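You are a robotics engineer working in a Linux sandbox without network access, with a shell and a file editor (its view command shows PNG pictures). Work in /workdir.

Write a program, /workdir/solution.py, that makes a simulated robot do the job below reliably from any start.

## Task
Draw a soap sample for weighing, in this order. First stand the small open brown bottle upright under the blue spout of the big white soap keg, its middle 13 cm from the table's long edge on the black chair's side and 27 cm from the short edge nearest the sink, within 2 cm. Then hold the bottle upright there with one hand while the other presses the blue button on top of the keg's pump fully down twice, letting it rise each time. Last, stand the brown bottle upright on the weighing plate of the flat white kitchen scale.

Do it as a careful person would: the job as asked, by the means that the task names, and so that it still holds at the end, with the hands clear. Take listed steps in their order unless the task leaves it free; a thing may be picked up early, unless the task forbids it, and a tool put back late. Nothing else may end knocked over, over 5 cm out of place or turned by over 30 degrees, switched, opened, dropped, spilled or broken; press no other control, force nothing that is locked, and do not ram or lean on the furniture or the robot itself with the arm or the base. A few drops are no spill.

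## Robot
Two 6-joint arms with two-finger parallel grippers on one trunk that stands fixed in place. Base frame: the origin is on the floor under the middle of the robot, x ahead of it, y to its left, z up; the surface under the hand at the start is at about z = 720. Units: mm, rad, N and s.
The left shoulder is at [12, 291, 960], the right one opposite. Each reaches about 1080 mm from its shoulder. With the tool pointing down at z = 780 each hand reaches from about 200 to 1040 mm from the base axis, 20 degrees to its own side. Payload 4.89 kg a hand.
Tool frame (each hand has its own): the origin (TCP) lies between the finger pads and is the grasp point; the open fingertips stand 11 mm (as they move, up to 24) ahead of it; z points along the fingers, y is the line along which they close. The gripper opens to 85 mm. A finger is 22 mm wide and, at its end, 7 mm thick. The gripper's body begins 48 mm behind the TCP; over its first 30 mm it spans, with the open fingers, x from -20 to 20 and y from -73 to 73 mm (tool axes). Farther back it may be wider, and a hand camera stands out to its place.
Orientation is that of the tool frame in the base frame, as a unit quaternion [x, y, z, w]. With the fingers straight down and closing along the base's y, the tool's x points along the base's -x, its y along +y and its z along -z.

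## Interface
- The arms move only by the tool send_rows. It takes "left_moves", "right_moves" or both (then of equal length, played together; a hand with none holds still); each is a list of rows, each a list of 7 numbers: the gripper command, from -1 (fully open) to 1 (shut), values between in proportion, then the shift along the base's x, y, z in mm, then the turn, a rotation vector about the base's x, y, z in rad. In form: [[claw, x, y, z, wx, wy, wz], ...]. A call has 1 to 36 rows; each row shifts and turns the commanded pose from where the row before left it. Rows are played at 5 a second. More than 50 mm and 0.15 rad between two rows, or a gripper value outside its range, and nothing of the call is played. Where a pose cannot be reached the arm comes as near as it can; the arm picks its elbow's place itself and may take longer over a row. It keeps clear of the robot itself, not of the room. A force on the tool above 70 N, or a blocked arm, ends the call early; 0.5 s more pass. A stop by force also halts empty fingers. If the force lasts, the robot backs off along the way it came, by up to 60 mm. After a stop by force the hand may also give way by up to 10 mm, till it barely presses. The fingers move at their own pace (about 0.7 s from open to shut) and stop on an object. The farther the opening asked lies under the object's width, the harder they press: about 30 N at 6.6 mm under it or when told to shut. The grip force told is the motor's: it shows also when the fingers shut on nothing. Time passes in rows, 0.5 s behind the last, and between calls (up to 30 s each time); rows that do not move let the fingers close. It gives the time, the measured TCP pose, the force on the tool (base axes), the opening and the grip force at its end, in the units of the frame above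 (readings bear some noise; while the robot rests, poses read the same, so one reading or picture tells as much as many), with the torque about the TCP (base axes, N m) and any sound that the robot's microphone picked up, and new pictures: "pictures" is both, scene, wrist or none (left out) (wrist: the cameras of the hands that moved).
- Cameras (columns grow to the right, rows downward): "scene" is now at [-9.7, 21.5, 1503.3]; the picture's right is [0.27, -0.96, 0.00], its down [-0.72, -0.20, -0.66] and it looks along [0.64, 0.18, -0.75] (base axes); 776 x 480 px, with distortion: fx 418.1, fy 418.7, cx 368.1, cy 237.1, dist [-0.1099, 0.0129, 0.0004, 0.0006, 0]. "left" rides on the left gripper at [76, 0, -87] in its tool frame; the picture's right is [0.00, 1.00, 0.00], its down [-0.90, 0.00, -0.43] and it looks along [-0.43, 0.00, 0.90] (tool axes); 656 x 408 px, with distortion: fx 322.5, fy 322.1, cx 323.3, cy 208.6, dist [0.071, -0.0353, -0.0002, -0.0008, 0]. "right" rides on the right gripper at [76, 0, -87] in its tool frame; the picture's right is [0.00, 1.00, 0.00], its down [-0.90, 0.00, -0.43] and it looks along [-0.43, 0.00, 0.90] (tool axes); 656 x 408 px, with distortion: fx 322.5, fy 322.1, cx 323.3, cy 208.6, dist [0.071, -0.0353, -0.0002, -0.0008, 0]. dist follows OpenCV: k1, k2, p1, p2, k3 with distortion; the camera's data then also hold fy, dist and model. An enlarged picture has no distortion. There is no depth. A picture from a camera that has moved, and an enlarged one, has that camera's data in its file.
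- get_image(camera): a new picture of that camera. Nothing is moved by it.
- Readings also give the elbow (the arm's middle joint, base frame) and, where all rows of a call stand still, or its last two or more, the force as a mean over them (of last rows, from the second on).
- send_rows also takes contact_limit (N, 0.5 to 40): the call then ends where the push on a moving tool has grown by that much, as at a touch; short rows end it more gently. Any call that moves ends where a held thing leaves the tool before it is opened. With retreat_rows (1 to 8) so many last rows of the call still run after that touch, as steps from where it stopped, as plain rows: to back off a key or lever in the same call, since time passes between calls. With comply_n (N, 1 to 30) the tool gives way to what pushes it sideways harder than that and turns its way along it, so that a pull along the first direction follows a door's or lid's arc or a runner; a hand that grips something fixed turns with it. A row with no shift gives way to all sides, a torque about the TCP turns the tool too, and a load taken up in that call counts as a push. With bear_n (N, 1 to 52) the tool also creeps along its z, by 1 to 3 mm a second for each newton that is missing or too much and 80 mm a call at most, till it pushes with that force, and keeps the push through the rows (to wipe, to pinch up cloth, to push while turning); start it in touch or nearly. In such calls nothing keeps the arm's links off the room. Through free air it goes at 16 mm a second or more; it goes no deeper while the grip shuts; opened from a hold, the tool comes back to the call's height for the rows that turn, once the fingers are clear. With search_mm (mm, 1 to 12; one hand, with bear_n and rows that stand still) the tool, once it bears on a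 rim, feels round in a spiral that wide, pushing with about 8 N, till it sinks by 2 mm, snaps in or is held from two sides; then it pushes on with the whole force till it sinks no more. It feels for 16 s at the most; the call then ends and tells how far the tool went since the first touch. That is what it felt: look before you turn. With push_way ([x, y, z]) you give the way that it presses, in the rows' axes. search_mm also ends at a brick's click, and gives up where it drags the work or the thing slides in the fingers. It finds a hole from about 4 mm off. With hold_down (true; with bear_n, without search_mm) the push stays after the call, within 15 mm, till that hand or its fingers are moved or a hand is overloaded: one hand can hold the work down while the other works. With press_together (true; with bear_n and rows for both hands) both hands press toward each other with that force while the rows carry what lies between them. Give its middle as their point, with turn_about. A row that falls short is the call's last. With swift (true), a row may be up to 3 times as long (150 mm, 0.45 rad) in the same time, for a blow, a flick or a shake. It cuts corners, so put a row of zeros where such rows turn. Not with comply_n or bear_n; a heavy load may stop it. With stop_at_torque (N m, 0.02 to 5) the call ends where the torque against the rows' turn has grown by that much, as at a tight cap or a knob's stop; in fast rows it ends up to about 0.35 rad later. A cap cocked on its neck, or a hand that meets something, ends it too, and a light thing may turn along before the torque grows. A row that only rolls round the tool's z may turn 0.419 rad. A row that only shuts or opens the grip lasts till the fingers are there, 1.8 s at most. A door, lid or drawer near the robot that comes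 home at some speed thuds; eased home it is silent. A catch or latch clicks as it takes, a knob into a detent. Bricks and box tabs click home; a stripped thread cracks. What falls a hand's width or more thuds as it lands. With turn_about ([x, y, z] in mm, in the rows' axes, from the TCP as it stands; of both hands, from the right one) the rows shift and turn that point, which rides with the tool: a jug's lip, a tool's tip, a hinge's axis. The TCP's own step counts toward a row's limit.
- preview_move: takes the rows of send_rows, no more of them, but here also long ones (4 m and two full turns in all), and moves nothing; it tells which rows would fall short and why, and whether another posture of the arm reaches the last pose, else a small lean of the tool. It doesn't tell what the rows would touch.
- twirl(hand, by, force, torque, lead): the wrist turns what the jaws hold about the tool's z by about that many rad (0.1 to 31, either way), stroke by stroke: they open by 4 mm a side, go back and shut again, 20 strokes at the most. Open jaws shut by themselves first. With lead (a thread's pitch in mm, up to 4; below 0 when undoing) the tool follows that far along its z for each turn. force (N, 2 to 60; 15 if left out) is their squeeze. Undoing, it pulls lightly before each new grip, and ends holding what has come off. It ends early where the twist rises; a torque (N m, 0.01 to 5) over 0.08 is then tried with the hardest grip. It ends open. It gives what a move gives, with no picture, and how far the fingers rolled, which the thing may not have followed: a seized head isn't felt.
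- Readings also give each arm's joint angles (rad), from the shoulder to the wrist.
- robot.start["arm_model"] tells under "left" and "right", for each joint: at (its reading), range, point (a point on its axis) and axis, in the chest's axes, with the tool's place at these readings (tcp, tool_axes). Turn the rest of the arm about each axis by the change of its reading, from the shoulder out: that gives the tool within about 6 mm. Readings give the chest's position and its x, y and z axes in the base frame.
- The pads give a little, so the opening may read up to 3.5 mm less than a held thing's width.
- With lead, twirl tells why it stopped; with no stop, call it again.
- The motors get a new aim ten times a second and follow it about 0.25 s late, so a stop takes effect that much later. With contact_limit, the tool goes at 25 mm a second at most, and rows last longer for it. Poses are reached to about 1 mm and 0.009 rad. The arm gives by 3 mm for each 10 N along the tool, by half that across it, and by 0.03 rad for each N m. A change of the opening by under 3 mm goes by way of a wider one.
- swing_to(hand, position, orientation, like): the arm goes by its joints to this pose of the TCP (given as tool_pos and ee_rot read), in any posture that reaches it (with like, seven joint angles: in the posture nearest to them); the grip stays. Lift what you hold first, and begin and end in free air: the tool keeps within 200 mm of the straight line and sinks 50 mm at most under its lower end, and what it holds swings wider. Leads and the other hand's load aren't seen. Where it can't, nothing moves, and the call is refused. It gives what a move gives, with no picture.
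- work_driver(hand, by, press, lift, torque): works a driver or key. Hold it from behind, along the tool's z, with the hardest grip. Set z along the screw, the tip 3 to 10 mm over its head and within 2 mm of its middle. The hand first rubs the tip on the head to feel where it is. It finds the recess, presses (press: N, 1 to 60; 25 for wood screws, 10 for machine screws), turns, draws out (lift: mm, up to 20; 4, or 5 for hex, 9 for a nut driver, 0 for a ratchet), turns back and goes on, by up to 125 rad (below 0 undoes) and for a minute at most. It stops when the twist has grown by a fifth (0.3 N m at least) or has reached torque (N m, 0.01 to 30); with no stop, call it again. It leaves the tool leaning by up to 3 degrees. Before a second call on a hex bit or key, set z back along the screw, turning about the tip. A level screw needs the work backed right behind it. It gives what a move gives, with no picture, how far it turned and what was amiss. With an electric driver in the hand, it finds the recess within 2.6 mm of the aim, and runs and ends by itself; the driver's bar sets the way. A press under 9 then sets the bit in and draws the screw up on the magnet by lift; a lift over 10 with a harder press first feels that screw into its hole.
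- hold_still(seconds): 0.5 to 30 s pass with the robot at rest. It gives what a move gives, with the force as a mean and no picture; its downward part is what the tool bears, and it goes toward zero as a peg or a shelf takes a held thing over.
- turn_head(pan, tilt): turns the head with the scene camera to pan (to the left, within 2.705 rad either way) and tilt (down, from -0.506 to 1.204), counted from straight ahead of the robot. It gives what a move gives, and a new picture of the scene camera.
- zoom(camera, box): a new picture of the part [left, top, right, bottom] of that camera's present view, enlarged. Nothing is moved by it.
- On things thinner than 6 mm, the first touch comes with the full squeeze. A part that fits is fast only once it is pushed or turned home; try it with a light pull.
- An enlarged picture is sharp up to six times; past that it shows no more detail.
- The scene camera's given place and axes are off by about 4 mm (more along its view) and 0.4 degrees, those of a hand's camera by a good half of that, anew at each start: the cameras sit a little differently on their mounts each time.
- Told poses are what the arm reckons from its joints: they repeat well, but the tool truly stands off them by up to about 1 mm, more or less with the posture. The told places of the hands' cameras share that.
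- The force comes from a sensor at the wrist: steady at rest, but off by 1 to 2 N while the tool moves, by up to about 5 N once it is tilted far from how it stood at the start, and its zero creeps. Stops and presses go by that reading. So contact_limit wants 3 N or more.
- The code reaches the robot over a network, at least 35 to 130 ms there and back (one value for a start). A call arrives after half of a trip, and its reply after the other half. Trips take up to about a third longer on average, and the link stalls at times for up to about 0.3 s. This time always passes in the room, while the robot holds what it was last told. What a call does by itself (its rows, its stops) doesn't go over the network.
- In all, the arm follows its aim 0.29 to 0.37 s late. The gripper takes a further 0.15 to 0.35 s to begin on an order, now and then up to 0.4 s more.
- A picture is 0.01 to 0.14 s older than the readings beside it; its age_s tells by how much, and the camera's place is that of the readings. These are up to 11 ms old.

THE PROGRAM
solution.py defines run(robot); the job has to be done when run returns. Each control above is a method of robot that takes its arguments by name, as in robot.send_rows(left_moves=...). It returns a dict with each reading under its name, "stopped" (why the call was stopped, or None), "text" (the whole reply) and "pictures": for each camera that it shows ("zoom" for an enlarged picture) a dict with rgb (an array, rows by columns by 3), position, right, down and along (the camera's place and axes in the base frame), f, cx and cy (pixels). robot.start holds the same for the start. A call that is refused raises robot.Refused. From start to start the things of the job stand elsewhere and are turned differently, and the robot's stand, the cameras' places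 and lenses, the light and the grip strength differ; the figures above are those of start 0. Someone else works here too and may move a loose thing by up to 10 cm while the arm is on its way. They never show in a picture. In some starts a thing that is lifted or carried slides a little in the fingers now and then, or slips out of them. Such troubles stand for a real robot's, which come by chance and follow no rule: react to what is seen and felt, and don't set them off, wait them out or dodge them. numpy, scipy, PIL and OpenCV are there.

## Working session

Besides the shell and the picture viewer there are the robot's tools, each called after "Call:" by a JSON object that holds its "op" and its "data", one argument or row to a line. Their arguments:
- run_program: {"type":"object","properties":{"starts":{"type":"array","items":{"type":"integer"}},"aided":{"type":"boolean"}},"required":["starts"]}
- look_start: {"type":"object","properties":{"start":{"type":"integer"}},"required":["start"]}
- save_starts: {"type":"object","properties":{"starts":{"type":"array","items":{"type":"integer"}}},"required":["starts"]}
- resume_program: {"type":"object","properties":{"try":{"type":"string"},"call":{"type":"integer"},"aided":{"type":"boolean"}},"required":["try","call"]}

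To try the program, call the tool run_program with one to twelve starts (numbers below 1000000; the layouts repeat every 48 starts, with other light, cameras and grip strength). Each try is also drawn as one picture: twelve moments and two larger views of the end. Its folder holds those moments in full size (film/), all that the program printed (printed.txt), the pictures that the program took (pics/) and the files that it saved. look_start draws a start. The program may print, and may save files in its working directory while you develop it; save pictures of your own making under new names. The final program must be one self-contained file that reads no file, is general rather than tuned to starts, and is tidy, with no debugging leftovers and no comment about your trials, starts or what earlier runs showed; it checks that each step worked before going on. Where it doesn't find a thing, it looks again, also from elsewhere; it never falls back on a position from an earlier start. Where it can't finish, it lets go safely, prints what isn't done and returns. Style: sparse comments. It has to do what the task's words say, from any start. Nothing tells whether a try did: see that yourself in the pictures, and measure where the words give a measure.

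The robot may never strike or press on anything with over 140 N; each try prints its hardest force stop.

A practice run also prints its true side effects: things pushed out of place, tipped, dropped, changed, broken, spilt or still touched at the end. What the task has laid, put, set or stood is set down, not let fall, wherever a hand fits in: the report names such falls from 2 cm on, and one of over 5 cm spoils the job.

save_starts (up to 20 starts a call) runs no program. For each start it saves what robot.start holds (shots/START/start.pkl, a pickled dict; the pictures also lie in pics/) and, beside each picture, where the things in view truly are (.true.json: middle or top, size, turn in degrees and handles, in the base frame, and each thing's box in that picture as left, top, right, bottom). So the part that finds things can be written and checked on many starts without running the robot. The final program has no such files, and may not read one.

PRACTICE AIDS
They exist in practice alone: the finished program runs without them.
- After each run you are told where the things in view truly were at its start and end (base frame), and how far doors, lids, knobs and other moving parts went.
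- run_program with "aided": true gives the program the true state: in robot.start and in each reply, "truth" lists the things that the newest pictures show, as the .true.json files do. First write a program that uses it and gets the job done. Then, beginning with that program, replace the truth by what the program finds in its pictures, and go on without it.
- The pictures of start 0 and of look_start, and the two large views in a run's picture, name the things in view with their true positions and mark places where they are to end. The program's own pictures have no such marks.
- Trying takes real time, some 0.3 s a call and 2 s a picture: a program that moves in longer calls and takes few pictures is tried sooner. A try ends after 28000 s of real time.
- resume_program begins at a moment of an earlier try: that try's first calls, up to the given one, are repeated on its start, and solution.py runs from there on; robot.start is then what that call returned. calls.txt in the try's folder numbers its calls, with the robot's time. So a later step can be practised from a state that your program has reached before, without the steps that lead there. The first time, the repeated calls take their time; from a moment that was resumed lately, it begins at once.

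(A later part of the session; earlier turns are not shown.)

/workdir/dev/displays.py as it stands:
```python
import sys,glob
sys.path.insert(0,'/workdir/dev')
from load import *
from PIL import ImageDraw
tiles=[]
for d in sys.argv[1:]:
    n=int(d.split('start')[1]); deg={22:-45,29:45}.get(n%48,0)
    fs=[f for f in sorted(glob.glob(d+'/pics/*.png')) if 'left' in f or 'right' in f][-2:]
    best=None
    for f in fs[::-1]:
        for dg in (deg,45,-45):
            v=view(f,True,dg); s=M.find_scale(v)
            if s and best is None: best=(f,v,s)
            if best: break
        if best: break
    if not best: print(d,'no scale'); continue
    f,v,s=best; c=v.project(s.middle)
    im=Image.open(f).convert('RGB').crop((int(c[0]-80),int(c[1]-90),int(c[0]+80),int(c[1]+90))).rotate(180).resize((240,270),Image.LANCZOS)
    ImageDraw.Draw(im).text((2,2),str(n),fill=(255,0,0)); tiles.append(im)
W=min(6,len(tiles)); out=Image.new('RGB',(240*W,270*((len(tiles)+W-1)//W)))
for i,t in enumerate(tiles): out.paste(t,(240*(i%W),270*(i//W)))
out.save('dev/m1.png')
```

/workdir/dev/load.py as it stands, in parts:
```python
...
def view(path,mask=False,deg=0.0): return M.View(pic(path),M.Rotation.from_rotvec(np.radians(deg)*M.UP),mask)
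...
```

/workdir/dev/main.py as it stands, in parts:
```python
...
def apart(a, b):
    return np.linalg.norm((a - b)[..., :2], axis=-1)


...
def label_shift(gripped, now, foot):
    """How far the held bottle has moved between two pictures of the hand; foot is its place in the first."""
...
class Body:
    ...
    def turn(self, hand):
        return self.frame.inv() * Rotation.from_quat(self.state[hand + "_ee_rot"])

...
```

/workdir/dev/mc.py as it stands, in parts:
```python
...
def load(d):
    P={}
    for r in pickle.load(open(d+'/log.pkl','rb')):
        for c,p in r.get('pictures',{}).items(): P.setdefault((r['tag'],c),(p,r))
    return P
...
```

```bash
cd /workdir && sed -n 800,1149p solution.py
```

```text
        seen = [(view, mouth, tip) for view, mouth, tip in seen if mouth is not None and tip is not None]
        for chosen in (some for count in range(len(seen), 1, -1) for some in combinations(seen, count)):
            views, mouths, tips = zip(*chosen)
            sights = unit(self.keg.tip - [view.position for view in views])
            (mouth, mouth_misses), (tip, tip_misses) = triangulate(views, mouths), triangulate(views, tips)
            if np.min(sights @ sights.T) < 0.9 and np.abs(mouth_misses - tip_misses).max() < 3:
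                self.keg = self.keg._replace(tip=tip)
                return (mouth - tip) * [1, 1, 0]
        return None

    def spout_close_up(self):
        return self.body.head_close_up(at_height(self.keg.tip, 80), 100)

    def sight_mouth(self, view):
        ways = 24.0 * np.array([view.sideways(self.foot), UP])
        foot, fit = fit_shape(view, view.value, BOTTLE_SHAPE, self.foot, ways, lowest=62.0)
        return foot + BOTTLE_HEIGHT * UP if fit > 0.5 else None

    # Handling the bottle

    def reach(self, back=0.0, rise=0.0, speed=150.0):
        """Bring the holder this far from its grip; false if it touches something on the way in."""
        pose = self.body.arms[self.holder].backed_off(self.foot, self.azimuth, self.tilt, back, rise)
        if back < LOOK_BACK:
            return self.body.creep(self.holder, pose)
        self.body.move({self.holder: pose}, speed)
        return True

    def close_in(self, back, rise=0.0):
        """Come this near and look; gives the bottle's foot if it still stands in its place."""
        if not self.reach(back, rise):
            return None
        foot = self.spot_bottle([self.body.hand_view(self.holder)], self.foot)
        return foot if foot is not None and apart(foot, self.foot) < 15 else None

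    def pick_up(self):
        failures = []
        for _ in range(8):
            failed = [azimuth for foot, azimuth in failures if apart(foot, self.foot) < 15]
            self.azimuth, self.tilt = self.room.best_grip(self.foot, failed)
            if self.room.grip_room(self.foot, self.azimuth, self.tilt) < -3:
                raise Unfinished("the hand has no room beside the bottle")
            if self.tilt == TOP_TILT:
                self.body.move(self.parked)
            self.body.claw[self.holder] = AJAR
            for back, rise in ((LOOK_BACK, LOOK_RISE), (LOOK_BACK, 0.0), (LAST_LOOK, 0.0)):
                seen = self.close_in(back, rise)
                if seen is None:
                    break
                self.foot = np.r_[(self.foot + seen)[:2] / 2, seen[2]]
            if seen is not None and self.grip():
                return
            failures.append((self.foot, self.azimuth))
            self.withdraw()
            self.survey()
        raise Unfinished("the bottle could not be gripped")

    def grip(self):
        if not self.reach():
            return False
        self.body.set_claw(self.holder, SHUT)
        if abs(self.body.opening(self.holder) - 2 * BOTTLE_RADIUS) > 5:
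            self.let_go()
            return False
        self.gripped = self.body.hand_view(self.holder), self.foot
        return True

    def grip_holds(self):
        view, foot = self.gripped
        shift, likeness = label_shift(view, self.body.hand_view(self.holder), foot)
        return self.body.opening(self.holder) > 2 * BOTTLE_RADIUS - 5 and shift < 3.5 and likeness > 0.6

    def held_foot(self):
        return self.body.position(self.holder) - grip_pose(np.zeros(3), self.azimuth, self.tilt)[0]

    def carry(self, legs):
        """Carry the bottle along the legs; false if it slid in the fingers or the scale was moved."""
        if all(self.carry_leg(*leg) for leg in legs):
            return True
        # The bottle is never put down astride the scale's rim.
        here = self.held_foot()
        beside = [foot for foot, _ in legs if self.scale.outside(foot) > RIM_OUTER - 5]
        if beside and RIM_INNER + 10 < self.scale.outside(here) < RIM_OUTER - 8:
            nearest = min(beside, key=lambda foot: apart(foot, here))
            self.body.shift(self.holder, (nearest - here) * [1, 1, 0], 30.0)
        return False

    def carry_leg(self, foot, azimuth):
        if self.scale.outside(foot) < 120 and not self.scale_in_place():
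            return False
        self.azimuth = azimuth
        change = self.body.lack(self.holder, *grip_pose(foot, azimuth, self.tilt))
        return self.body.play({self.holder: change}, 60.0, settle=1) and self.grip_holds()

    def set_down(self):
        """Lower the bottle till it is felt to stand."""
        ground = TABLE_Z + SCALE_HEIGHT * (self.scale.outside(self.held_foot()) < 0)
        last_touch = np.inf
        for _ in range(6):
            if self.body.opening(self.holder) < 10:
                break
            drop = max(self.held_foot()[2] - ground, 0) + 8
            touched = not self.body.shift(self.holder, -drop * UP, 8.0, contact_limit=3.5)
            height = self.held_foot()[2]
            if touched and (height < ground + 3 or last_touch - height < 1) or height < TABLE_Z - 8:
                break
            last_touch = height if touched else np.inf
        self.foot = np.r_[self.held_foot()[:2], ground]

    def let_go(self):
        self.body.release(self.holder, AJAR, 2 * BOTTLE_RADIUS)
        self.gripped = None
        self.reach(LOOK_BACK, speed=100.0)

    def withdraw(self):
        if self.body.position(self.holder)[2] < grip_pose(self.foot, self.azimuth, self.tilt, LOOK_BACK)[0][2] - 10:
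            self.reach(LOOK_BACK)
        self.reach(LOOK_BACK, LOOK_RISE)

    def bring(self, goal):
        """Stand the bottle where goal() says; after a slide it is put down and gripped anew."""
        for _ in range(25):
            self.pick_up()
            # Held from above, the bottle only goes to a place where it can be taken from the side.
            detour = self.tilt == TOP_TILT
            target = self.in_the_open() if detour else goal()
            arrived = self.carry(self.room.route(self.foot, self.azimuth, self.tilt, *target))
            self.set_down()
            self.let_go()
            if arrived and not detour:
                return
            self.withdraw()
            if detour or self.scale is not self.room.scale:
                self.survey()
        raise Unfinished("the bottle keeps sliding in the fingers")

    def under_spout(self):
        return at_height(self.keg.tip, 0), self.keg.azimuth(self.body.arms[self.holder], SPOUT_APPROACH)

    def in_the_open(self):
        ahead = np.arange(140.0, 300.0, 20.0)[:, None] * level(self.keg.angle + np.pi / 2)
        place = self.room.first_open(at_height(self.keg.tip, 0) + ahead)
        return place, self.room.grip_azimuth(place, TOP_TILT)

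    def on_plate(self):
        return self.scale.plate, self.room.grip_azimuth(self.scale.plate)

    # Handling the keg

    def present_keg(self):
        """Where the presser cannot reach the button, turn the keg round its spout toward that hand."""
        if self.keg_turned or self.press_pose(self.keg.button, shortfalls=[0.0]):
            return
        aim = self.keg_home.tip
        angle = heading(aim - self.body.arms[self.presser].shoulder / 2)
        if not self.press_pose(Keg.with_spout(aim, angle).button):
            raise Unfinished("only one hand reaches the keg")
        # The standing bottle marks the spot that the spout has to stay over.
        astray, before = self.keg.tip - aim, self.measure_under_spout()
        if before is None:
            return
        self.keg_turned = True
        for tolerance in (8.0, 5.0, 5.0):
            self.move_keg(Keg.with_spout(aim, angle), tolerance)
            aim, self.azimuth = self.under_spout()
            self.body.claw[self.holder] = AJAR
            self.body.travel(self.holder, *grip_pose(self.foot, self.azimuth, SIDE_TILT, LOOK_BACK))
            after = self.measure_under_spout()
            if after is None or not 0.5 < apart(after, before + astray) / SPOT_TOLERANCE < 1.1:
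                return
            aim = aim + after - before - astray
        raise Unfinished("the spout could not be kept over the asked spot")

    def return_keg(self):
        if self.keg_turned:
            self.body.move(self.stand_by)
            self.move_keg(self.keg_home, 10.0)
            self.keg_turned = False

    def move_keg(self, goal, tolerance):
        """Slide the keg till its spout is in the goal's place, then round the spout; look, and correct."""
        for attempt in range(8):
            self.refine_keg()
            swing = goal.angle - self.keg.angle
            if abs(swing) < KEG_PLAY:
                swing = 0.0
                if apart(self.keg.tip, goal.tip) < tolerance + max(attempt - 2, 0):
                    return
            elif attempt:
                # A keg that lags has play in the fingers, which a correction must take up first.
                swing += KEG_PLAY * np.sign(swing)
            turns = np.r_[np.linspace(0, swing, int(np.ceil(abs(swing) / 0.15)) + 1), swing]
            self.slide_keg([Keg.with_spout(goal.tip, self.keg.angle + turn) for turn in turns])
        raise Unfinished("the keg could not be slid into place")

    def slide_keg(self, stations):
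        """Take the keg by its collar and slide it through the stations, as far as it follows."""
        body, hand, arm = self.body, self.holder, self.body.arms[self.holder]
        for approach in COLLAR_APPROACHES:
            poses = [collar_pose(keg, approach) for keg in (self.keg, *stations)]
            if all(arm.elbow_room(*pose) > 0 and arm.reaches(*pose) for pose in poses):
                break
        else:
            raise Unfinished("the arm has no room to slide the keg")
        body.travel(hand, *collar_pose(self.keg, approach, COLLAR_BACK))
        if body.creep(hand, poses[0]):
            body.set_claw(hand, SHUT)
            for station, pose in zip(stations, poses[1:]):
                change = body.lack(hand, *pose) * [1, 1, 0, 0, 0, 1]
                if (abs(body.opening(hand) - COLLAR_WIDTH) > 5
                        or not body.play({hand: change}, 20.0, settle=1, contact_limit=35.0)
                        or apart(body.position(hand), pose[0]) > 12):
                    break
                self.keg = station
            body.release(hand, OPEN, COLLAR_WIDTH)
        way_in = attitude(heading(body.turn(hand).apply(UP)), COLLAR_WAY_IN).apply(UP)
        body.move({hand: (body.position(hand) - COLLAR_BACK * way_in, body.turn(hand))}, 60.0)

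    def press_pose(self, button, shortfalls=(0.0, 5.0, 10.0, 15.0)):
        """The steepest pose in which the presser's fingertips touch the button, or None."""
        arm = self.body.arms[self.presser]
        azimuth = heading(button - arm.shoulder)
        for short, tilt in product(shortfalls, PRESS_TILTS):
            turn = attitude(azimuth, tilt)
            top = at_height(button, BUTTON_TOP) - short * level(azimuth) - turn.apply(PRESS_POINT)
            if arm.reaches(top + 20 * UP, turn):
                return top, turn
        return None

    def stroke(self, top, turn):
        """Press the button to its stop and let it rise; true if it went the whole way."""
        body, hand = self.body, self.presser
        body.claw[hand] = SHUT
        body.move({hand: (top + 15 * UP, turn)}, 75.0)
        # The arm gives under load, so it is sent deeper than the stroke.
        sent = body.position(hand)[2] - top[2] + PUMP_STROKE + 8
        blocked, at_stop = not body.shift(hand, -sent * UP, 20.0, settle=2, contact_limit=40.0), False
        depth = top[2] - body.position(hand)[2]
        while not (blocked or at_stop) and depth < PUMP_STROKE + 6:
            blocked = not body.shift(hand, -4 * UP, 20.0, settle=2)
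            sent, before, depth = sent + 4, depth, top[2] - body.position(hand)[2]
            at_stop = depth - before < 0.6
        body.shift(hand, ((depth + 15 if blocked else sent) + 5) * UP, 40.0, settle=3)
        body.claw[hand] = OPEN
        return (at_stop or blocked) and abs(depth - PUMP_STROKE) < 6

    # The steps

    def stand_under_spout(self):
        self.look_around()
        self.share_out()
        self.refine_keg()
        self.keg_home = self.keg
        edges = edge_distances(self.survey(), self.keg.tip)
        if np.abs(edges - SPOT_FROM_EDGES).max() > SPOT_TOLERANCE:
            print(f"The spout seems off the asked spot: {edges[0]:.0f} and {edges[1]:.0f} mm from the edges.")
        self.bring(self.under_spout)
        self.hold_under_spout()

    def hold_under_spout(self):
        for attempt in range(5):
            if attempt:
                self.withdraw()
                self.return_keg()
                self.refine_keg()
                self.survey()
                self.bring(self.under_spout)
            self.present_keg()
            if self.centre_and_hold():
                return
        raise Unfinished("the bottle's mouth could not be centred under the spout")

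    def centre_and_hold(self):
        for tolerance in (1.5, 2.0, 2.0, 2.5, 3.0):
            offset = self.measure_under_spout()
            if offset is None or np.linalg.norm(offset) > 30:
                return False
            mouth = self.sight_mouth(self.spout_close_up())
            if self.close_in(LAST_LOOK) is None or not self.grip():
                return False
            if np.linalg.norm(offset) < tolerance:
                held = self.sight_mouth(self.spout_close_up())
                if mouth is None or held is not None and np.linalg.norm(held - mouth) < tolerance + 0.5:
                    return True
            else:
                lifted = self.held_foot() + 5 * UP
                self.carry([(lifted, self.azimuth), (lifted - offset, self.azimuth)])
                self.set_down()
            self.let_go()
        return False

    def pump_twice(self):
        strokes = 0
        for _ in range(4):
            if not self.grip_holds():
                self.body.move(self.stand_by)
                self.let_go()
                self.hold_under_spout()
            pose = self.press_pose(self.risen_button())
            if not pose:
                raise Unfinished("the button is out of the free hand's reach")
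            strokes += self.stroke(*pose)
            if strokes == 2:
                self.risen_button()
                self.body.move(self.stand_by)
                return
        raise Unfinished("the button does not go fully down")

    def stand_on_scale(self):
        self.let_go()
        for attempt in range(4):
            if attempt:
                self.bring(self.on_plate)
            self.withdraw()
            self.return_keg()
            self.survey()
            if self.foot[2] > TABLE_Z and apart(self.foot, self.scale.plate) < 35:
                return
        raise Unfinished("the bottle is not seen standing on the plate")

    def give_up(self):
        body = self.body
        if self.gripped:
            self.set_down()
            self.let_go()
        for hand in (self.presser, self.holder):
            way = body.turn(hand).apply(-UP)
            body.shift(hand, max(TABLE_Z + 140 - body.position(hand)[2], 0) * way / way[2], 80.0)
            body.climb(hand)
            if self.parked:
                body.move(self.parked)
        self.return_keg()


def run(robot):
    job = Job(robot)
    steps = [("stand the bottle under the spout", job.stand_under_spout),
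             ("press the pump twice", job.pump_twice),
             ("stand the bottle on the scale", job.stand_on_scale)]
    try:
        while steps:
            steps[0][1]()
            steps.pop(0)
        print("The sample is drawn and stands on the scale.")
    except (Unfinished, robot.Refused) as trouble:
        print(f"Not done: {'; '.join(name for name, _ in steps)} ({trouble}).")
        try:
            job.give_up()
        except (Unfinished, robot.Refused) as trouble:
            print(f"Not done either: clearing up ({trouble}).")
```

```bash
cd /workdir && cat runs/046_start7201/calls.txt | cut -c1-220; echo; cat runs/046_start7201/printed.txt; cat dev/load.py; ls dev shots
```

```text
1 2.1 s send_rows
2 3.4 s turn_head
3 4.7 s turn_head
4 8.5 s send_rows
5 9.7 s send_rows
6 9.7 s get_image
7 11.0 s send_rows
8 11.1 s get_image
9 12.2 s send_rows
10 12.3 s get_image
11 17.6 s send_rows
12 17.7 s get_image
13 19.7 s send_rows
14 19.8 s get_image
15 24.0 s send_rows
16 24.1 s get_image
17 28.1 s send_rows
18 30.0 s send_rows
19 30.1 s get_image
20 31.6 s send_rows
21 31.7 s get_image
22 33.5 s send_rows
23 33.6 s get_image
24 35.4 s send_rows
25 35.5 s get_image
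26 37.3 s send_rows
27 37.4 s get_image
28 39.1 s send_rows
29 39.2 s get_image
30 41.0 s send_rows
31 41.1 s get_image
32 42.9 s send_rows
33 43.0 s get_image
34 46.4 s send_rows
35 48.3 s send_rows
36 50.7 s send_rows
37 51.8 s send_rows
38 51.9 s get_image
39 52.0 s get_image
40 52.1 s zoom
41 52.4 s zoom
42 56.1 s send_rows
43 56.2 s get_image
44 60.2 s send_rows
45 62.8 s send_rows
46 62.9 s get_image
47 64.1 s send_rows
48 64.2 s get_image
49 65.4 s send_rows
50 65.4 s get_image
51 67.5 s send_rows
52 69.2 s send_rows
53 71.6 s send_rows
54 72.7 s send_rows
55 72.8 s get_image
56 73.0 s get_image
57 73.1 s zoom
58 73.3 s zoom
59 77.3 s send_rows
60 77.4 s get_image
61 81.2 s send_rows
62 83.6 s send_rows
63 83.7 s get_image
64 83.8 s zoom
65 83.9 s get_image
66 86.1 s send_rows
67 86.2 s get_image
68 88.8 s send_rows
69 93.1 s send_rows
70 94.5 s send_rows
71 95.8 s send_rows
72 97.2 s send_rows
73 100.5 s send_rows
74 100.6 s get_image
75 102.2 s send_rows
76 102.3 s get_image
77 104.9 s send_rows
78 109.2 s send_rows
79 110.5 s send_rows
80 111.9 s send_rows
81 115.2 s send_rows
82 116.7 s send_rows
83 116.8 s get_image
84 119.0 s send_rows
85 120.8 s send_rows
86 123.1 s send_rows
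87 124.6 s send_rows
88 127.6 s send_rows
89 127.7 s get_image
90 128.8 s send_rows
91 128.9 s get_image
92 134.4 s send_rows
93 134.4 s get_image
94 136.4 s send_rows
95 136.5 s get_image
96 140.7 s send_rows
97 140.8 s get_image
98 144.6 s send_rows
99 147.0 s send_rows
100 147.1 s get_image
101 148.7 s send_rows
102 148.7 s get_image
103 150.5 s send_rows
104 150.6 s get_image
105 152.4 s send_rows
106 152.5 s get_image
107 152.7 s get_image
108 155.2 s send_rows
109 155.2 s get_image
110 155.4 s get_image
111 157.8 s send_rows
112 157.9 s get_image
113 158.1 s get_image
114 160.5 s send_rows
115 160.6 s get_image
116 160.8 s get_image
117 162.9 s send_rows
118 163.0 s get_image
119 163.1 s get_image
120 165.4 s send_rows
121 165.5 s get_image
122 165.6 s get_image
123 168.1 s send_rows
124 168.3 s get_image
125 168.5 s get_image
126 170.7 s send_rows
127 170.8 s get_image
128 170.9 s get_image
129 173.3 s send_rows
130 173.4 s get_image
131 176.9 s send_rows
132 178.4 s send_rows
133 180.8 s send_rows
134 182.3 s send_rows
135 185.1 s send_rows
136 185.2 s get_image
137 186.3 s send_rows
138 186.4 s get_image

The sample is drawn and stands on the scale.
import json, sys, numpy as np
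from PIL import Image
sys.path.insert(0,'/workdir/dev')
import main as M
np.set_printoptions(precision=1, suppress=True, linewidth=200)
def pic(path):
    d=json.load(open(path[:-4]+'.json')); d['rgb']=np.array(Image.open(path).convert('RGB')); return d
def view(path,mask=False,deg=0.0): return M.View(pic(path),M.Rotation.from_rotvec(np.radians(deg)*M.UP),mask)
import cv2
def overlay(path,v,foot,heights=(0,100),k=3,half=(70,120)):
    im=np.array(Image.open(path).convert('RGB')); im=cv2.resize(im,None,fx=k,fy=k,interpolation=cv2.INTER_CUBIC)
    pts,_=M.outline(v,M.BOTTLE_SHAPE,foot,heights[0]); px=(v.project(pts)+0.5)*k-0.5
    for p in px: cv2.circle(im,(int(round(p[0])),int(round(p[1]))),2,(0,255,0),-1)
    c=px.mean(axis=0).astype(int); im=np.pad(im,((half[1]*k,)*2,(half[0]*k,)*2,(0,0)))
    return im[c[1]:c[1]+2*half[1]*k,c[0]:c[0]+2*half[0]*k]
dev:
aided.py
aided2.py
at.py
brief.sh
buttons.py
cam.py
displays.py
extra.py
force_top.py
kegs.py
load.py
m1.png
m2.png
main.py
main_old_findkeg.py
main_v1.py
main_v2.py
main_v3.py
main_v4.py
main_v4a.py
main_v4b.py
main_v5.py
main_v6.py
main_v7.py
mc.py
montage.py
part1.py
part2.py
probe.py
probe2.py
probe3.py
show.py
strokes.py
test1.py
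test2.py
test3.py
test4.py
test5.py
test_bottle.py
test_button.py
test_clear.py
test_keg.py
test_regrip.py
test_room.py
test_tip.py
trace.py

shots:
0
1
10
11
118
12
13
14
15
16
17
18
19
2
22
3
4
5
6
7
70
8
9
```

```bash
cd /workdir && python3 dev/displays.py runs/04[67]_start*
```

```text
(no output)
```

View /workdir/dev/m1.png

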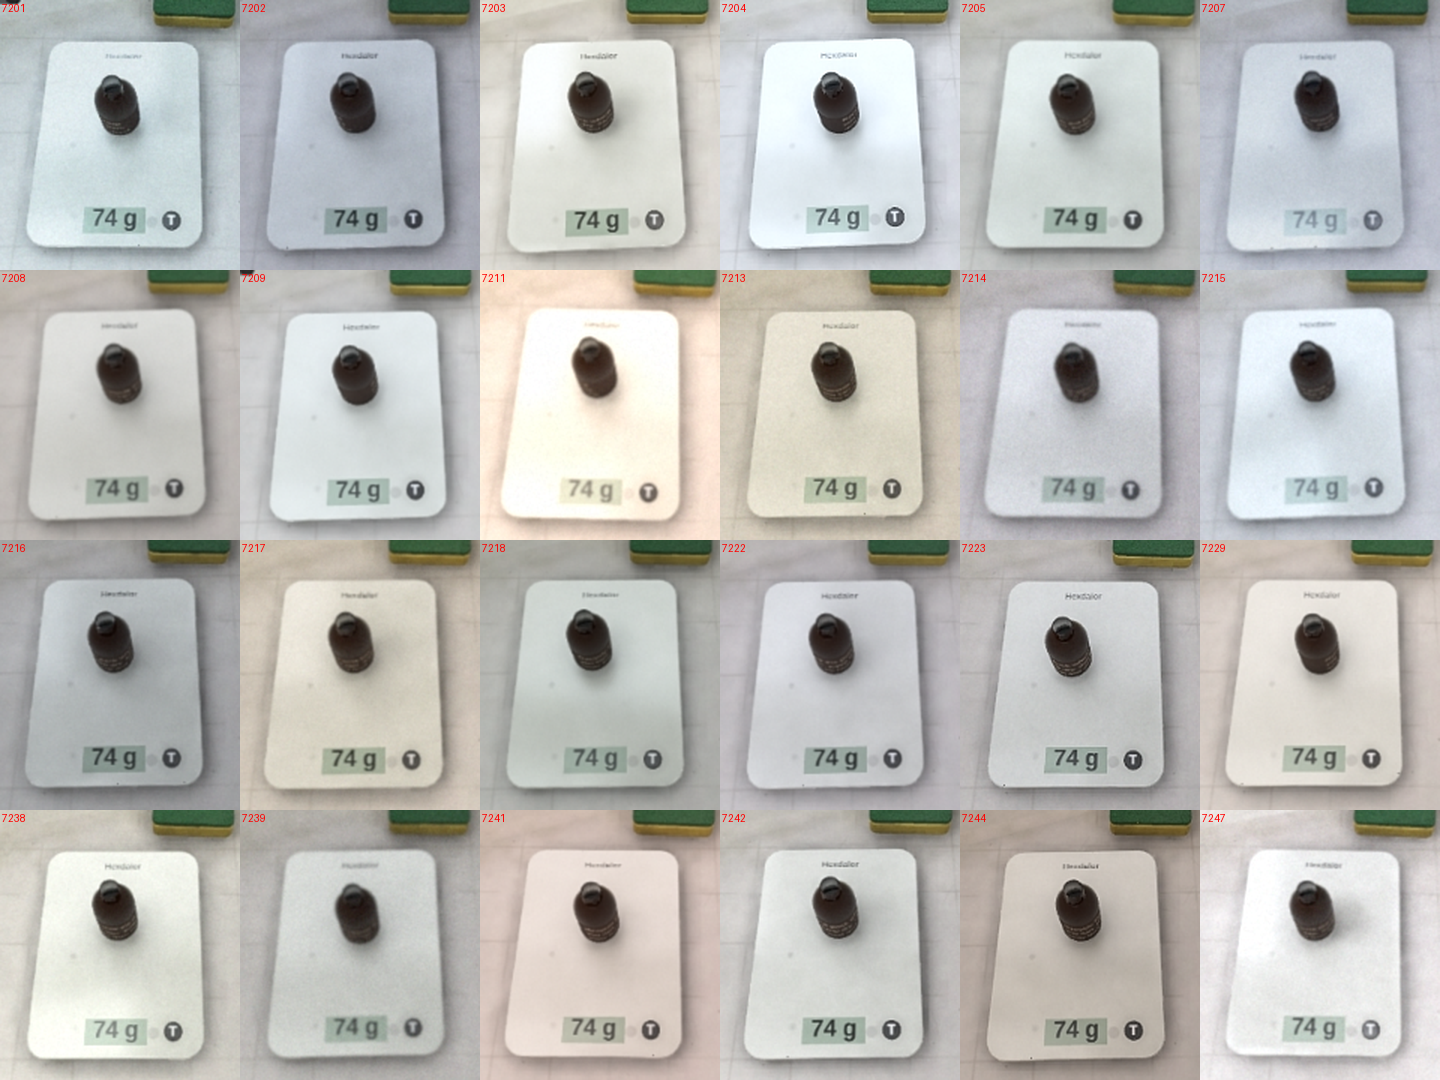

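```bash
cd /workdir && cat runs/046_start7201/pics/076_left.json; echo; ls runs/046_start7201/pics | grep json | tr '\n' ' '; echo; ls runs/046_start7201/film; ls shots/22 shots/22/pics; cat shots/22/pics/*scene.true.json | head -120; for d in runs/04[67]_*; do cmp $d/solution.py solution.py; echo "$d: $(cat $d/printed.txt | tr '\n' '|') $(tail -1 $d/calls.txt)"; done
```

```text
{"position": [784.4, 68.9, 774.3], "right": [0.6699, 0.7425, -0.0014], "down": [0.2493, -0.2231, 0.9424], "along": [0.6993, -0.6317, -0.3345], "f": 322.5, "cx": 323.3, "cy": 208.6, "fy": 322.1, "dist": [0.071, -0.0353, -0.0002, -0.0008, 0], "model": "radial", "age_s": 0.05}
000_left.json 000_right.json 000_scene.json 002_scene.json 003_scene.json 006_right.json 009_right.json 011_left.json 014_left.json 016_left.json 019_left.json 023_left.json 025_left.json 027_left.json 030_left.json 032_left.json 034_left.json 037_left.json 039_left.json 046_left.json 047_right.json 048_zoom.json 049_zoom.json 051_left.json 055_left.json 057_left.json 060_left.json 066_left.json 067_right.json 068_zoom.json 069_zoom.json 072_left.json 076_left.json 077_zoom.json 078_left.json 080_right.json 090_left.json 092_right.json 101_right.json 108_right.json 110_left.json 113_left.json 115_left.json 117_left.json 121_left.json 123_left.json 125_left.json 128_left.json 129_right.json 131_left.json 132_right.json 134_left.json 135_right.json 138_left.json 139_right.json 141_left.json 142_right.json 144_left.json 145_right.json 147_left.json 148_right.json 151_left.json 152_right.json 154_left.json 161_right.json 163_left.json 
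00_0s.png
01_10s.png
02_24s.png
03_41s.png
04_52s.png
05_72s.png
06_84s.png
07_100s.png
08_115s.png
09_145s.png
10_161s.png
11_186s.png
shots/22:
pics
start.pkl

shots/22/pics:
000_left.json
000_left.png
000_left.true.json
000_right.json
000_right.png
000_right.true.json
000_scene.json
000_scene.png
000_scene.true.json
{"time_s": 0.0, "things": [{"name": "brown bottle", "centre": [508.0, -346.0, 770.0], "size": [40.0, 40.0, 100.0], "yaw": -29.0, "tilt": 0, "foot_top_z": [720.0, 820.0], "box": [317, 343, 336, 378]}, {"name": "filling spot", "top": [608.0, -622.0, 720.0], "size": [60.0, 60.0], "yaw": 135.0}, {"name": "soap pump", "centre": [502.0, -728.0, 1040.0], "handles": [[502.0, -728.0, 1055.0]], "moves": "slides", "axis": [0.0, 0.0, -1.0], "now": -0.0, "shut_open": [0.0, 40.0], "box": [440, 203, 459, 230]}, {"name": "kitchen scale pan", "top": [646.0, -306.0, 738.0], "size": [146.0, 140.0], "yaw": -135.0}, {"name": "bottle cap", "centre": [318.0, -502.0, 817.0], "size": [26.0, 26.0, 20.0], "yaw": 135.0, "tilt": 0, "foot_top_z": [807.0, 827.0], "box": [425, 357, 437, 372]}]}runs/046_start7201: The sample is drawn and stands on the scale.| 138 186.4 s get_image
runs/046_start7202: The sample is drawn and stands on the scale.| 156 222.0 s get_image
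runs/046_start7203: The sample is drawn and stands on the scale.| 138 191.0 s get_image
runs/046_start7204: The sample is drawn and stands on the scale.| 177 238.8 s get_image
runs/046_start7205: The sample is drawn and stands on the scale.| 158 203.2 s get_image
runs/046_start7207: The sample is drawn and stands on the scale.| 119 166.0 s get_image
runs/046_start7208: The sample is drawn and stands on the scale.| 156 200.2 s get_image
runs/046_start7209: The sample is drawn and stands on the scale.| 135 177.3 s get_image
runs/046_start7211: The sample is drawn and stands on the scale.| 136 180.8 s get_image
runs/046_start7213: The sample is drawn and stands on the scale.| 147 189.2 s get_image
runs/046_start7214: The sample is drawn and stands on the scale.| 170 234.4 s get_image
runs/046_start7215: The sample is drawn and stands on the scale.| 177 231.7 s get_image
runs/047_start7216: The sample is drawn and stands on the scale.| 154 210.0 s get_image
runs/047_start7217: The sample is drawn and stands on the scale.| 155 203.3 s get_image
runs/047_start7218: The sample is drawn and stands on the scale.| 156 204.5 s get_image
runs/047_start7222: The sample is drawn and stands on the scale.| 300 530.4 s get_image
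runs/047_start7223: The sample is drawn and stands on the scale.| 165 215.5 s get_image
runs/047_start7229: The sample is drawn and stands on the scale.| 279 493.5 s get_image
runs/047_start7238: The sample is drawn and stands on the scale.| 165 222.3 s get_image
runs/047_start7239: The sample is drawn and stands on the scale.| 226 412.4 s get_image
runs/047_start7241: The sample is drawn and stands on the scale.| 142 198.1 s get_image
runs/047_start7242: The sample is drawn and stands on the scale.| 136 182.7 s get_image
runs/047_start7244: The sample is drawn and stands on the scale.| 154 202.0 s get_image
runs/047_start7247: The sample is drawn and stands on the scale.| 165 210.7 s get_image
```

Call:
{"op": "save_starts", "data": {
  "starts": [7201,7202,7203,7204,7205,7207,7208,7209,7211,7213,7214,7215]
}}

```text
shots/7201: start.pkl, pics/000_scene.true.json, pics/000_right.true.json, pics/000_left.true.json
shots/7202: start.pkl, pics/000_scene.true.json, pics/000_right.true.json, pics/000_left.true.json
shots/7203: start.pkl, pics/000_scene.true.json, pics/000_right.true.json, pics/000_left.true.json
shots/7204: start.pkl, pics/000_scene.true.json, pics/000_right.true.json, pics/000_left.true.json
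shots/7205: start.pkl, pics/000_scene.true.json, pics/000_right.true.json, pics/000_left.true.json
shots/7207: start.pkl, pics/000_scene.true.json, pics/000_right.true.json, pics/000_left.true.json
shots/7208: start.pkl, pics/000_scene.true.json, pics/000_right.true.json, pics/000_left.true.json
shots/7209: start.pkl, pics/000_scene.true.json, pics/000_right.true.json, pics/000_left.true.json
shots/7211: start.pkl, pics/000_scene.true.json, pics/000_right.true.json, pics/000_left.true.json
shots/7213: start.pkl, pics/000_scene.true.json, pics/000_right.true.json, pics/000_left.true.json
shots/7214: start.pkl, pics/000_scene.true.json, pics/000_right.true.json, pics/000_left.true.json
shots/7215: start.pkl, pics/000_scene.true.json, pics/000_right.true.json, pics/000_left.true.json
```

Call:
{"op": "save_starts", "data": {
  "starts": [7216,7217,7218,7222,7223,7229,7238,7239,7241,7242,7244,7247]
}}

```text
shots/7216: start.pkl, pics/000_scene.true.json, pics/000_right.true.json, pics/000_left.true.json
shots/7217: start.pkl, pics/000_scene.true.json, pics/000_right.true.json, pics/000_left.true.json
shots/7218: start.pkl, pics/000_scene.true.json, pics/000_right.true.json, pics/000_left.true.json
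shots/7222: start.pkl, pics/000_scene.true.json, pics/000_right.true.json, pics/000_left.true.json
shots/7223: start.pkl, pics/000_scene.true.json, pics/000_right.true.json, pics/000_left.true.json
shots/7229: start.pkl, pics/000_scene.true.json, pics/000_right.true.json, pics/000_left.true.json
shots/7238: start.pkl, pics/000_scene.true.json, pics/000_right.true.json, pics/000_left.true.json
shots/7239: start.pkl, pics/000_scene.true.json, pics/000_right.true.json, pics/000_left.true.json
shots/7241: start.pkl, pics/000_scene.true.json, pics/000_right.true.json, pics/000_left.true.json
shots/7242: start.pkl, pics/000_scene.true.json, pics/000_right.true.json, pics/000_left.true.json
shots/7244: start.pkl, pics/000_scene.true.json, pics/000_right.true.json, pics/000_left.true.json
shots/7247: start.pkl, pics/000_scene.true.json, pics/000_right.true.json, pics/000_left.true.json
```

```bash
cd /workdir && cat > dev/final_check.py <<'E'
import glob,sys
sys.path.insert(0,'/workdir/dev')
from load import *
T=np.array([[0,1,0],[-.9026,0,-.4305],[-.4305,0,.9026]])
def pose(j):
    c=json.load(open(j)); A=np.array([c[k] for k in('right','down','along')]); turn=M.Rotation.from_matrix(A.T@T)
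    return np.array(c['position'])-turn.apply([76,0,-87]),turn
for d in sys.argv[1:]:
    n=int(d.split('start')[1])
    th={}
    for f in glob.glob(f'shots/{n}/pics/*.true.json'):
        for t in json.load(open(f))['things']: th[t['name']]=t
    spot=np.array(th['filling spot']['top']) if 'filling spot' in th else None
    rows=[]
    for j in sorted(glob.glob(d+'/pics/*.json')):
        cam=j.split('_')[-1][:-5]
        if cam not in('left','right'): continue
        p,t=pose(j); z=t.apply(M.UP); tilt=np.degrees(np.arccos(-z[2]))
        foot=p+2*z-(45 if tilt>30 else 62)*M.UP
        rows.append((j,cam,foot,tilt,p))
    low=[r for r in rows if r[4][2]<800]
    holder=low[0][1]
    # index of the first look at the button by the presser
    ip=[i for i,r in enumerate(rows) if r[1]!=holder and abs(r[3]-28)<2][0]
    held=[r for r in rows[:ip] if r[1]==holder][-1]
    H=[r for r in rows if r[1]==holder]
    grips=0; slides=[]; g=None; worst=0
    for a,b in zip(H,H[1:]):
        step=b[4]-a[4]; z=pose(b[0])[1].apply(M.UP)
        if abs(step@z-60)<8 and abs(np.linalg.norm(step)-60)<8 and b[2][2]<742:
            grips+=1; g=(view(b[0][:-5]+'.png'),b[2]); continue
        if b[2][2]>762: g=None
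        if g:
            s,l=M.label_shift(g[0],view(b[0][:-5]+'.png'),g[1])
            if s>=3.5 or l<=0.6: slides.append((b[0].split('/')[-1][:3],round(float(s),1),round(float(l),2),'lift',round(float(b[2][2]-720)))); g=None
    print(n,holder,'held off spot',None if spot is None else round(float(M.apart(held[2],spot)),1),'foot z',round(float(held[2][2]),1),'grips',grips,'slides',slides)
E
python3 dev/final_check.py runs/04[67]_start*
```

```text
7201 left held off spot 1.2 foot z 720.0 grips 4 slides []
7202 left held off spot 1.9 foot z 719.7 grips 5 slides [('134', 4.5, 0.82, 'lift', 17)]
7203 left held off spot 2.4 foot z 719.2 grips 4 slides []
7204 left held off spot 1.8 foot z 719.3 grips 6 slides [('155', 4.9, 0.67, 'lift', 34), ('174', 14.3, 0.51, 'lift', 34)]
7205 left held off spot 2.6 foot z 720.8 grips 5 slides [('133', 5.2, 0.89, 'lift', 17)]
7207 left held off spot 1.1 foot z 719.5 grips 3 slides []
7208 left held off spot 1.8 foot z 720.4 grips 5 slides []
7209 left held off spot 4.1 foot z 719.3 grips 4 slides []
7211 left held off spot 1.0 foot z 720.7 grips 4 slides [('103', 12.2, 0.68, 'lift', 16)]
7213 left held off spot 8.1 foot z 719.2 grips 4 slides []
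7214 left held off spot 1.0 foot z 720.9 grips 6 slides [('120', 16.7, 0.6, 'lift', 18), ('144', 14.3, 0.47, 'lift', 17)]
7215 left held off spot 2.3 foot z 720.9 grips 6 slides [('030', 18.8, 0.8, 'lift', 17), ('155', 15.2, 0.46, 'lift', 17)]
7216 left held off spot 0.2 foot z 720.2 grips 4 slides []
7217 left held off spot 3.5 foot z 720.0 grips 4 slides []
7218 left held off spot 1.6 foot z 720.8 grips 5 slides [('032', 20.1, 0.64, 'lift', 17)]
7222 right held off spot 4.9 foot z 720.4 grips 4 slides []
7223 left held off spot 4.6 foot z 720.9 grips 5 slides [('134', 16.1, 0.59, 'lift', 17)]
7229 left held off spot 0.7 foot z 719.8 grips 5 slides []
7238 left held off spot 3.0 foot z 720.5 grips 5 slides []
7239 right held off spot 3.5 foot z 722.2 grips 4 slides []
7241 left held off spot 6.8 foot z 720.1 grips 4 slides []
7242 left held off spot 2.2 foot z 718.5 grips 4 slides []
7244 left held off spot 4.7 foot z 719.8 grips 4 slides []
7247 left held off spot 6.6 foot z 719.1 grips 5 slides [('134', 7.0, 0.4, 'lift', 18)]
```

```bash
cd /workdir && python3 - <<'E'
import glob
from PIL import Image, ImageDraw
cases=[(7202,134),(7204,155),(7204,174),(7205,133),(7211,103),(7214,120),(7214,144),(7215,30),(7215,155),(7218,32),(7223,134),(7247,134)]
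out=Image.new('RGB',(6*262,4*163))
for i,(n,k) in enumerate(cases):
    fs=sorted(glob.glob(f'runs/04[67]_start{n}/pics/*_left.png'))
    j=[a for a,f in enumerate(fs) if f.split('/')[-1].startswith('%03d'%k)][0]
    for m,f in enumerate((fs[j-1],fs[j])):
        im=Image.open(f).convert('RGB').resize((262,163),Image.LANCZOS)
        ImageDraw.Draw(im).text((2,2),f'{n} {"before" if m==0 else "after"}',fill=(255,0,0))
        out.paste(im,(262*(2*(i%3)+m),163*(i//3)))
out.save('dev/m2.png')
E
cmp solution.py dev/main_v7.py && python3 -m py_compile solution.py && grep -nE "open\(|pickle|truth|imwrite|\.save\(" solution.py; echo checked
```

```text
508:    def first_open(self, places):
925:            target = self.in_the_open() if detour else goal()
939:    def in_the_open(self):
941:        place = self.room.first_open(at_height(self.keg.tip, 0) + ahead)
checked
```

View /workdir/dev/m2.png

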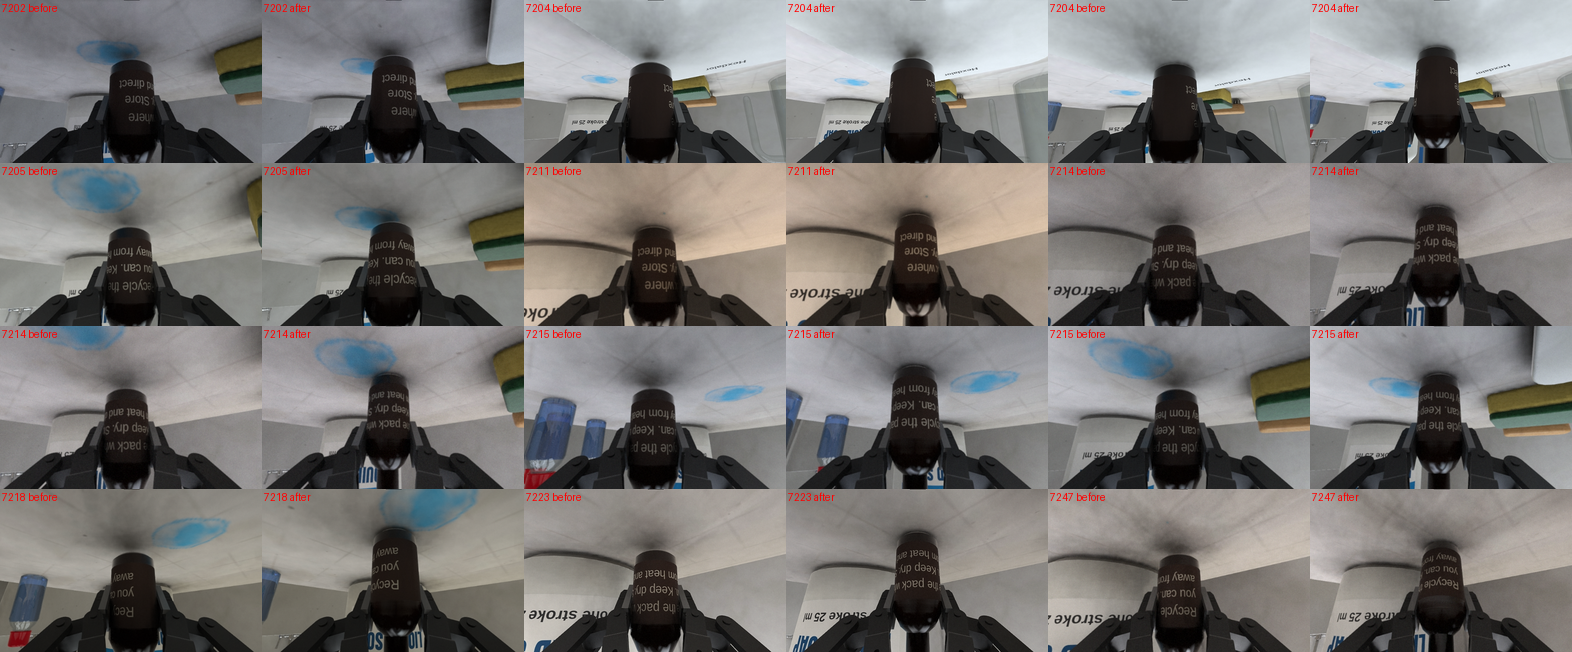

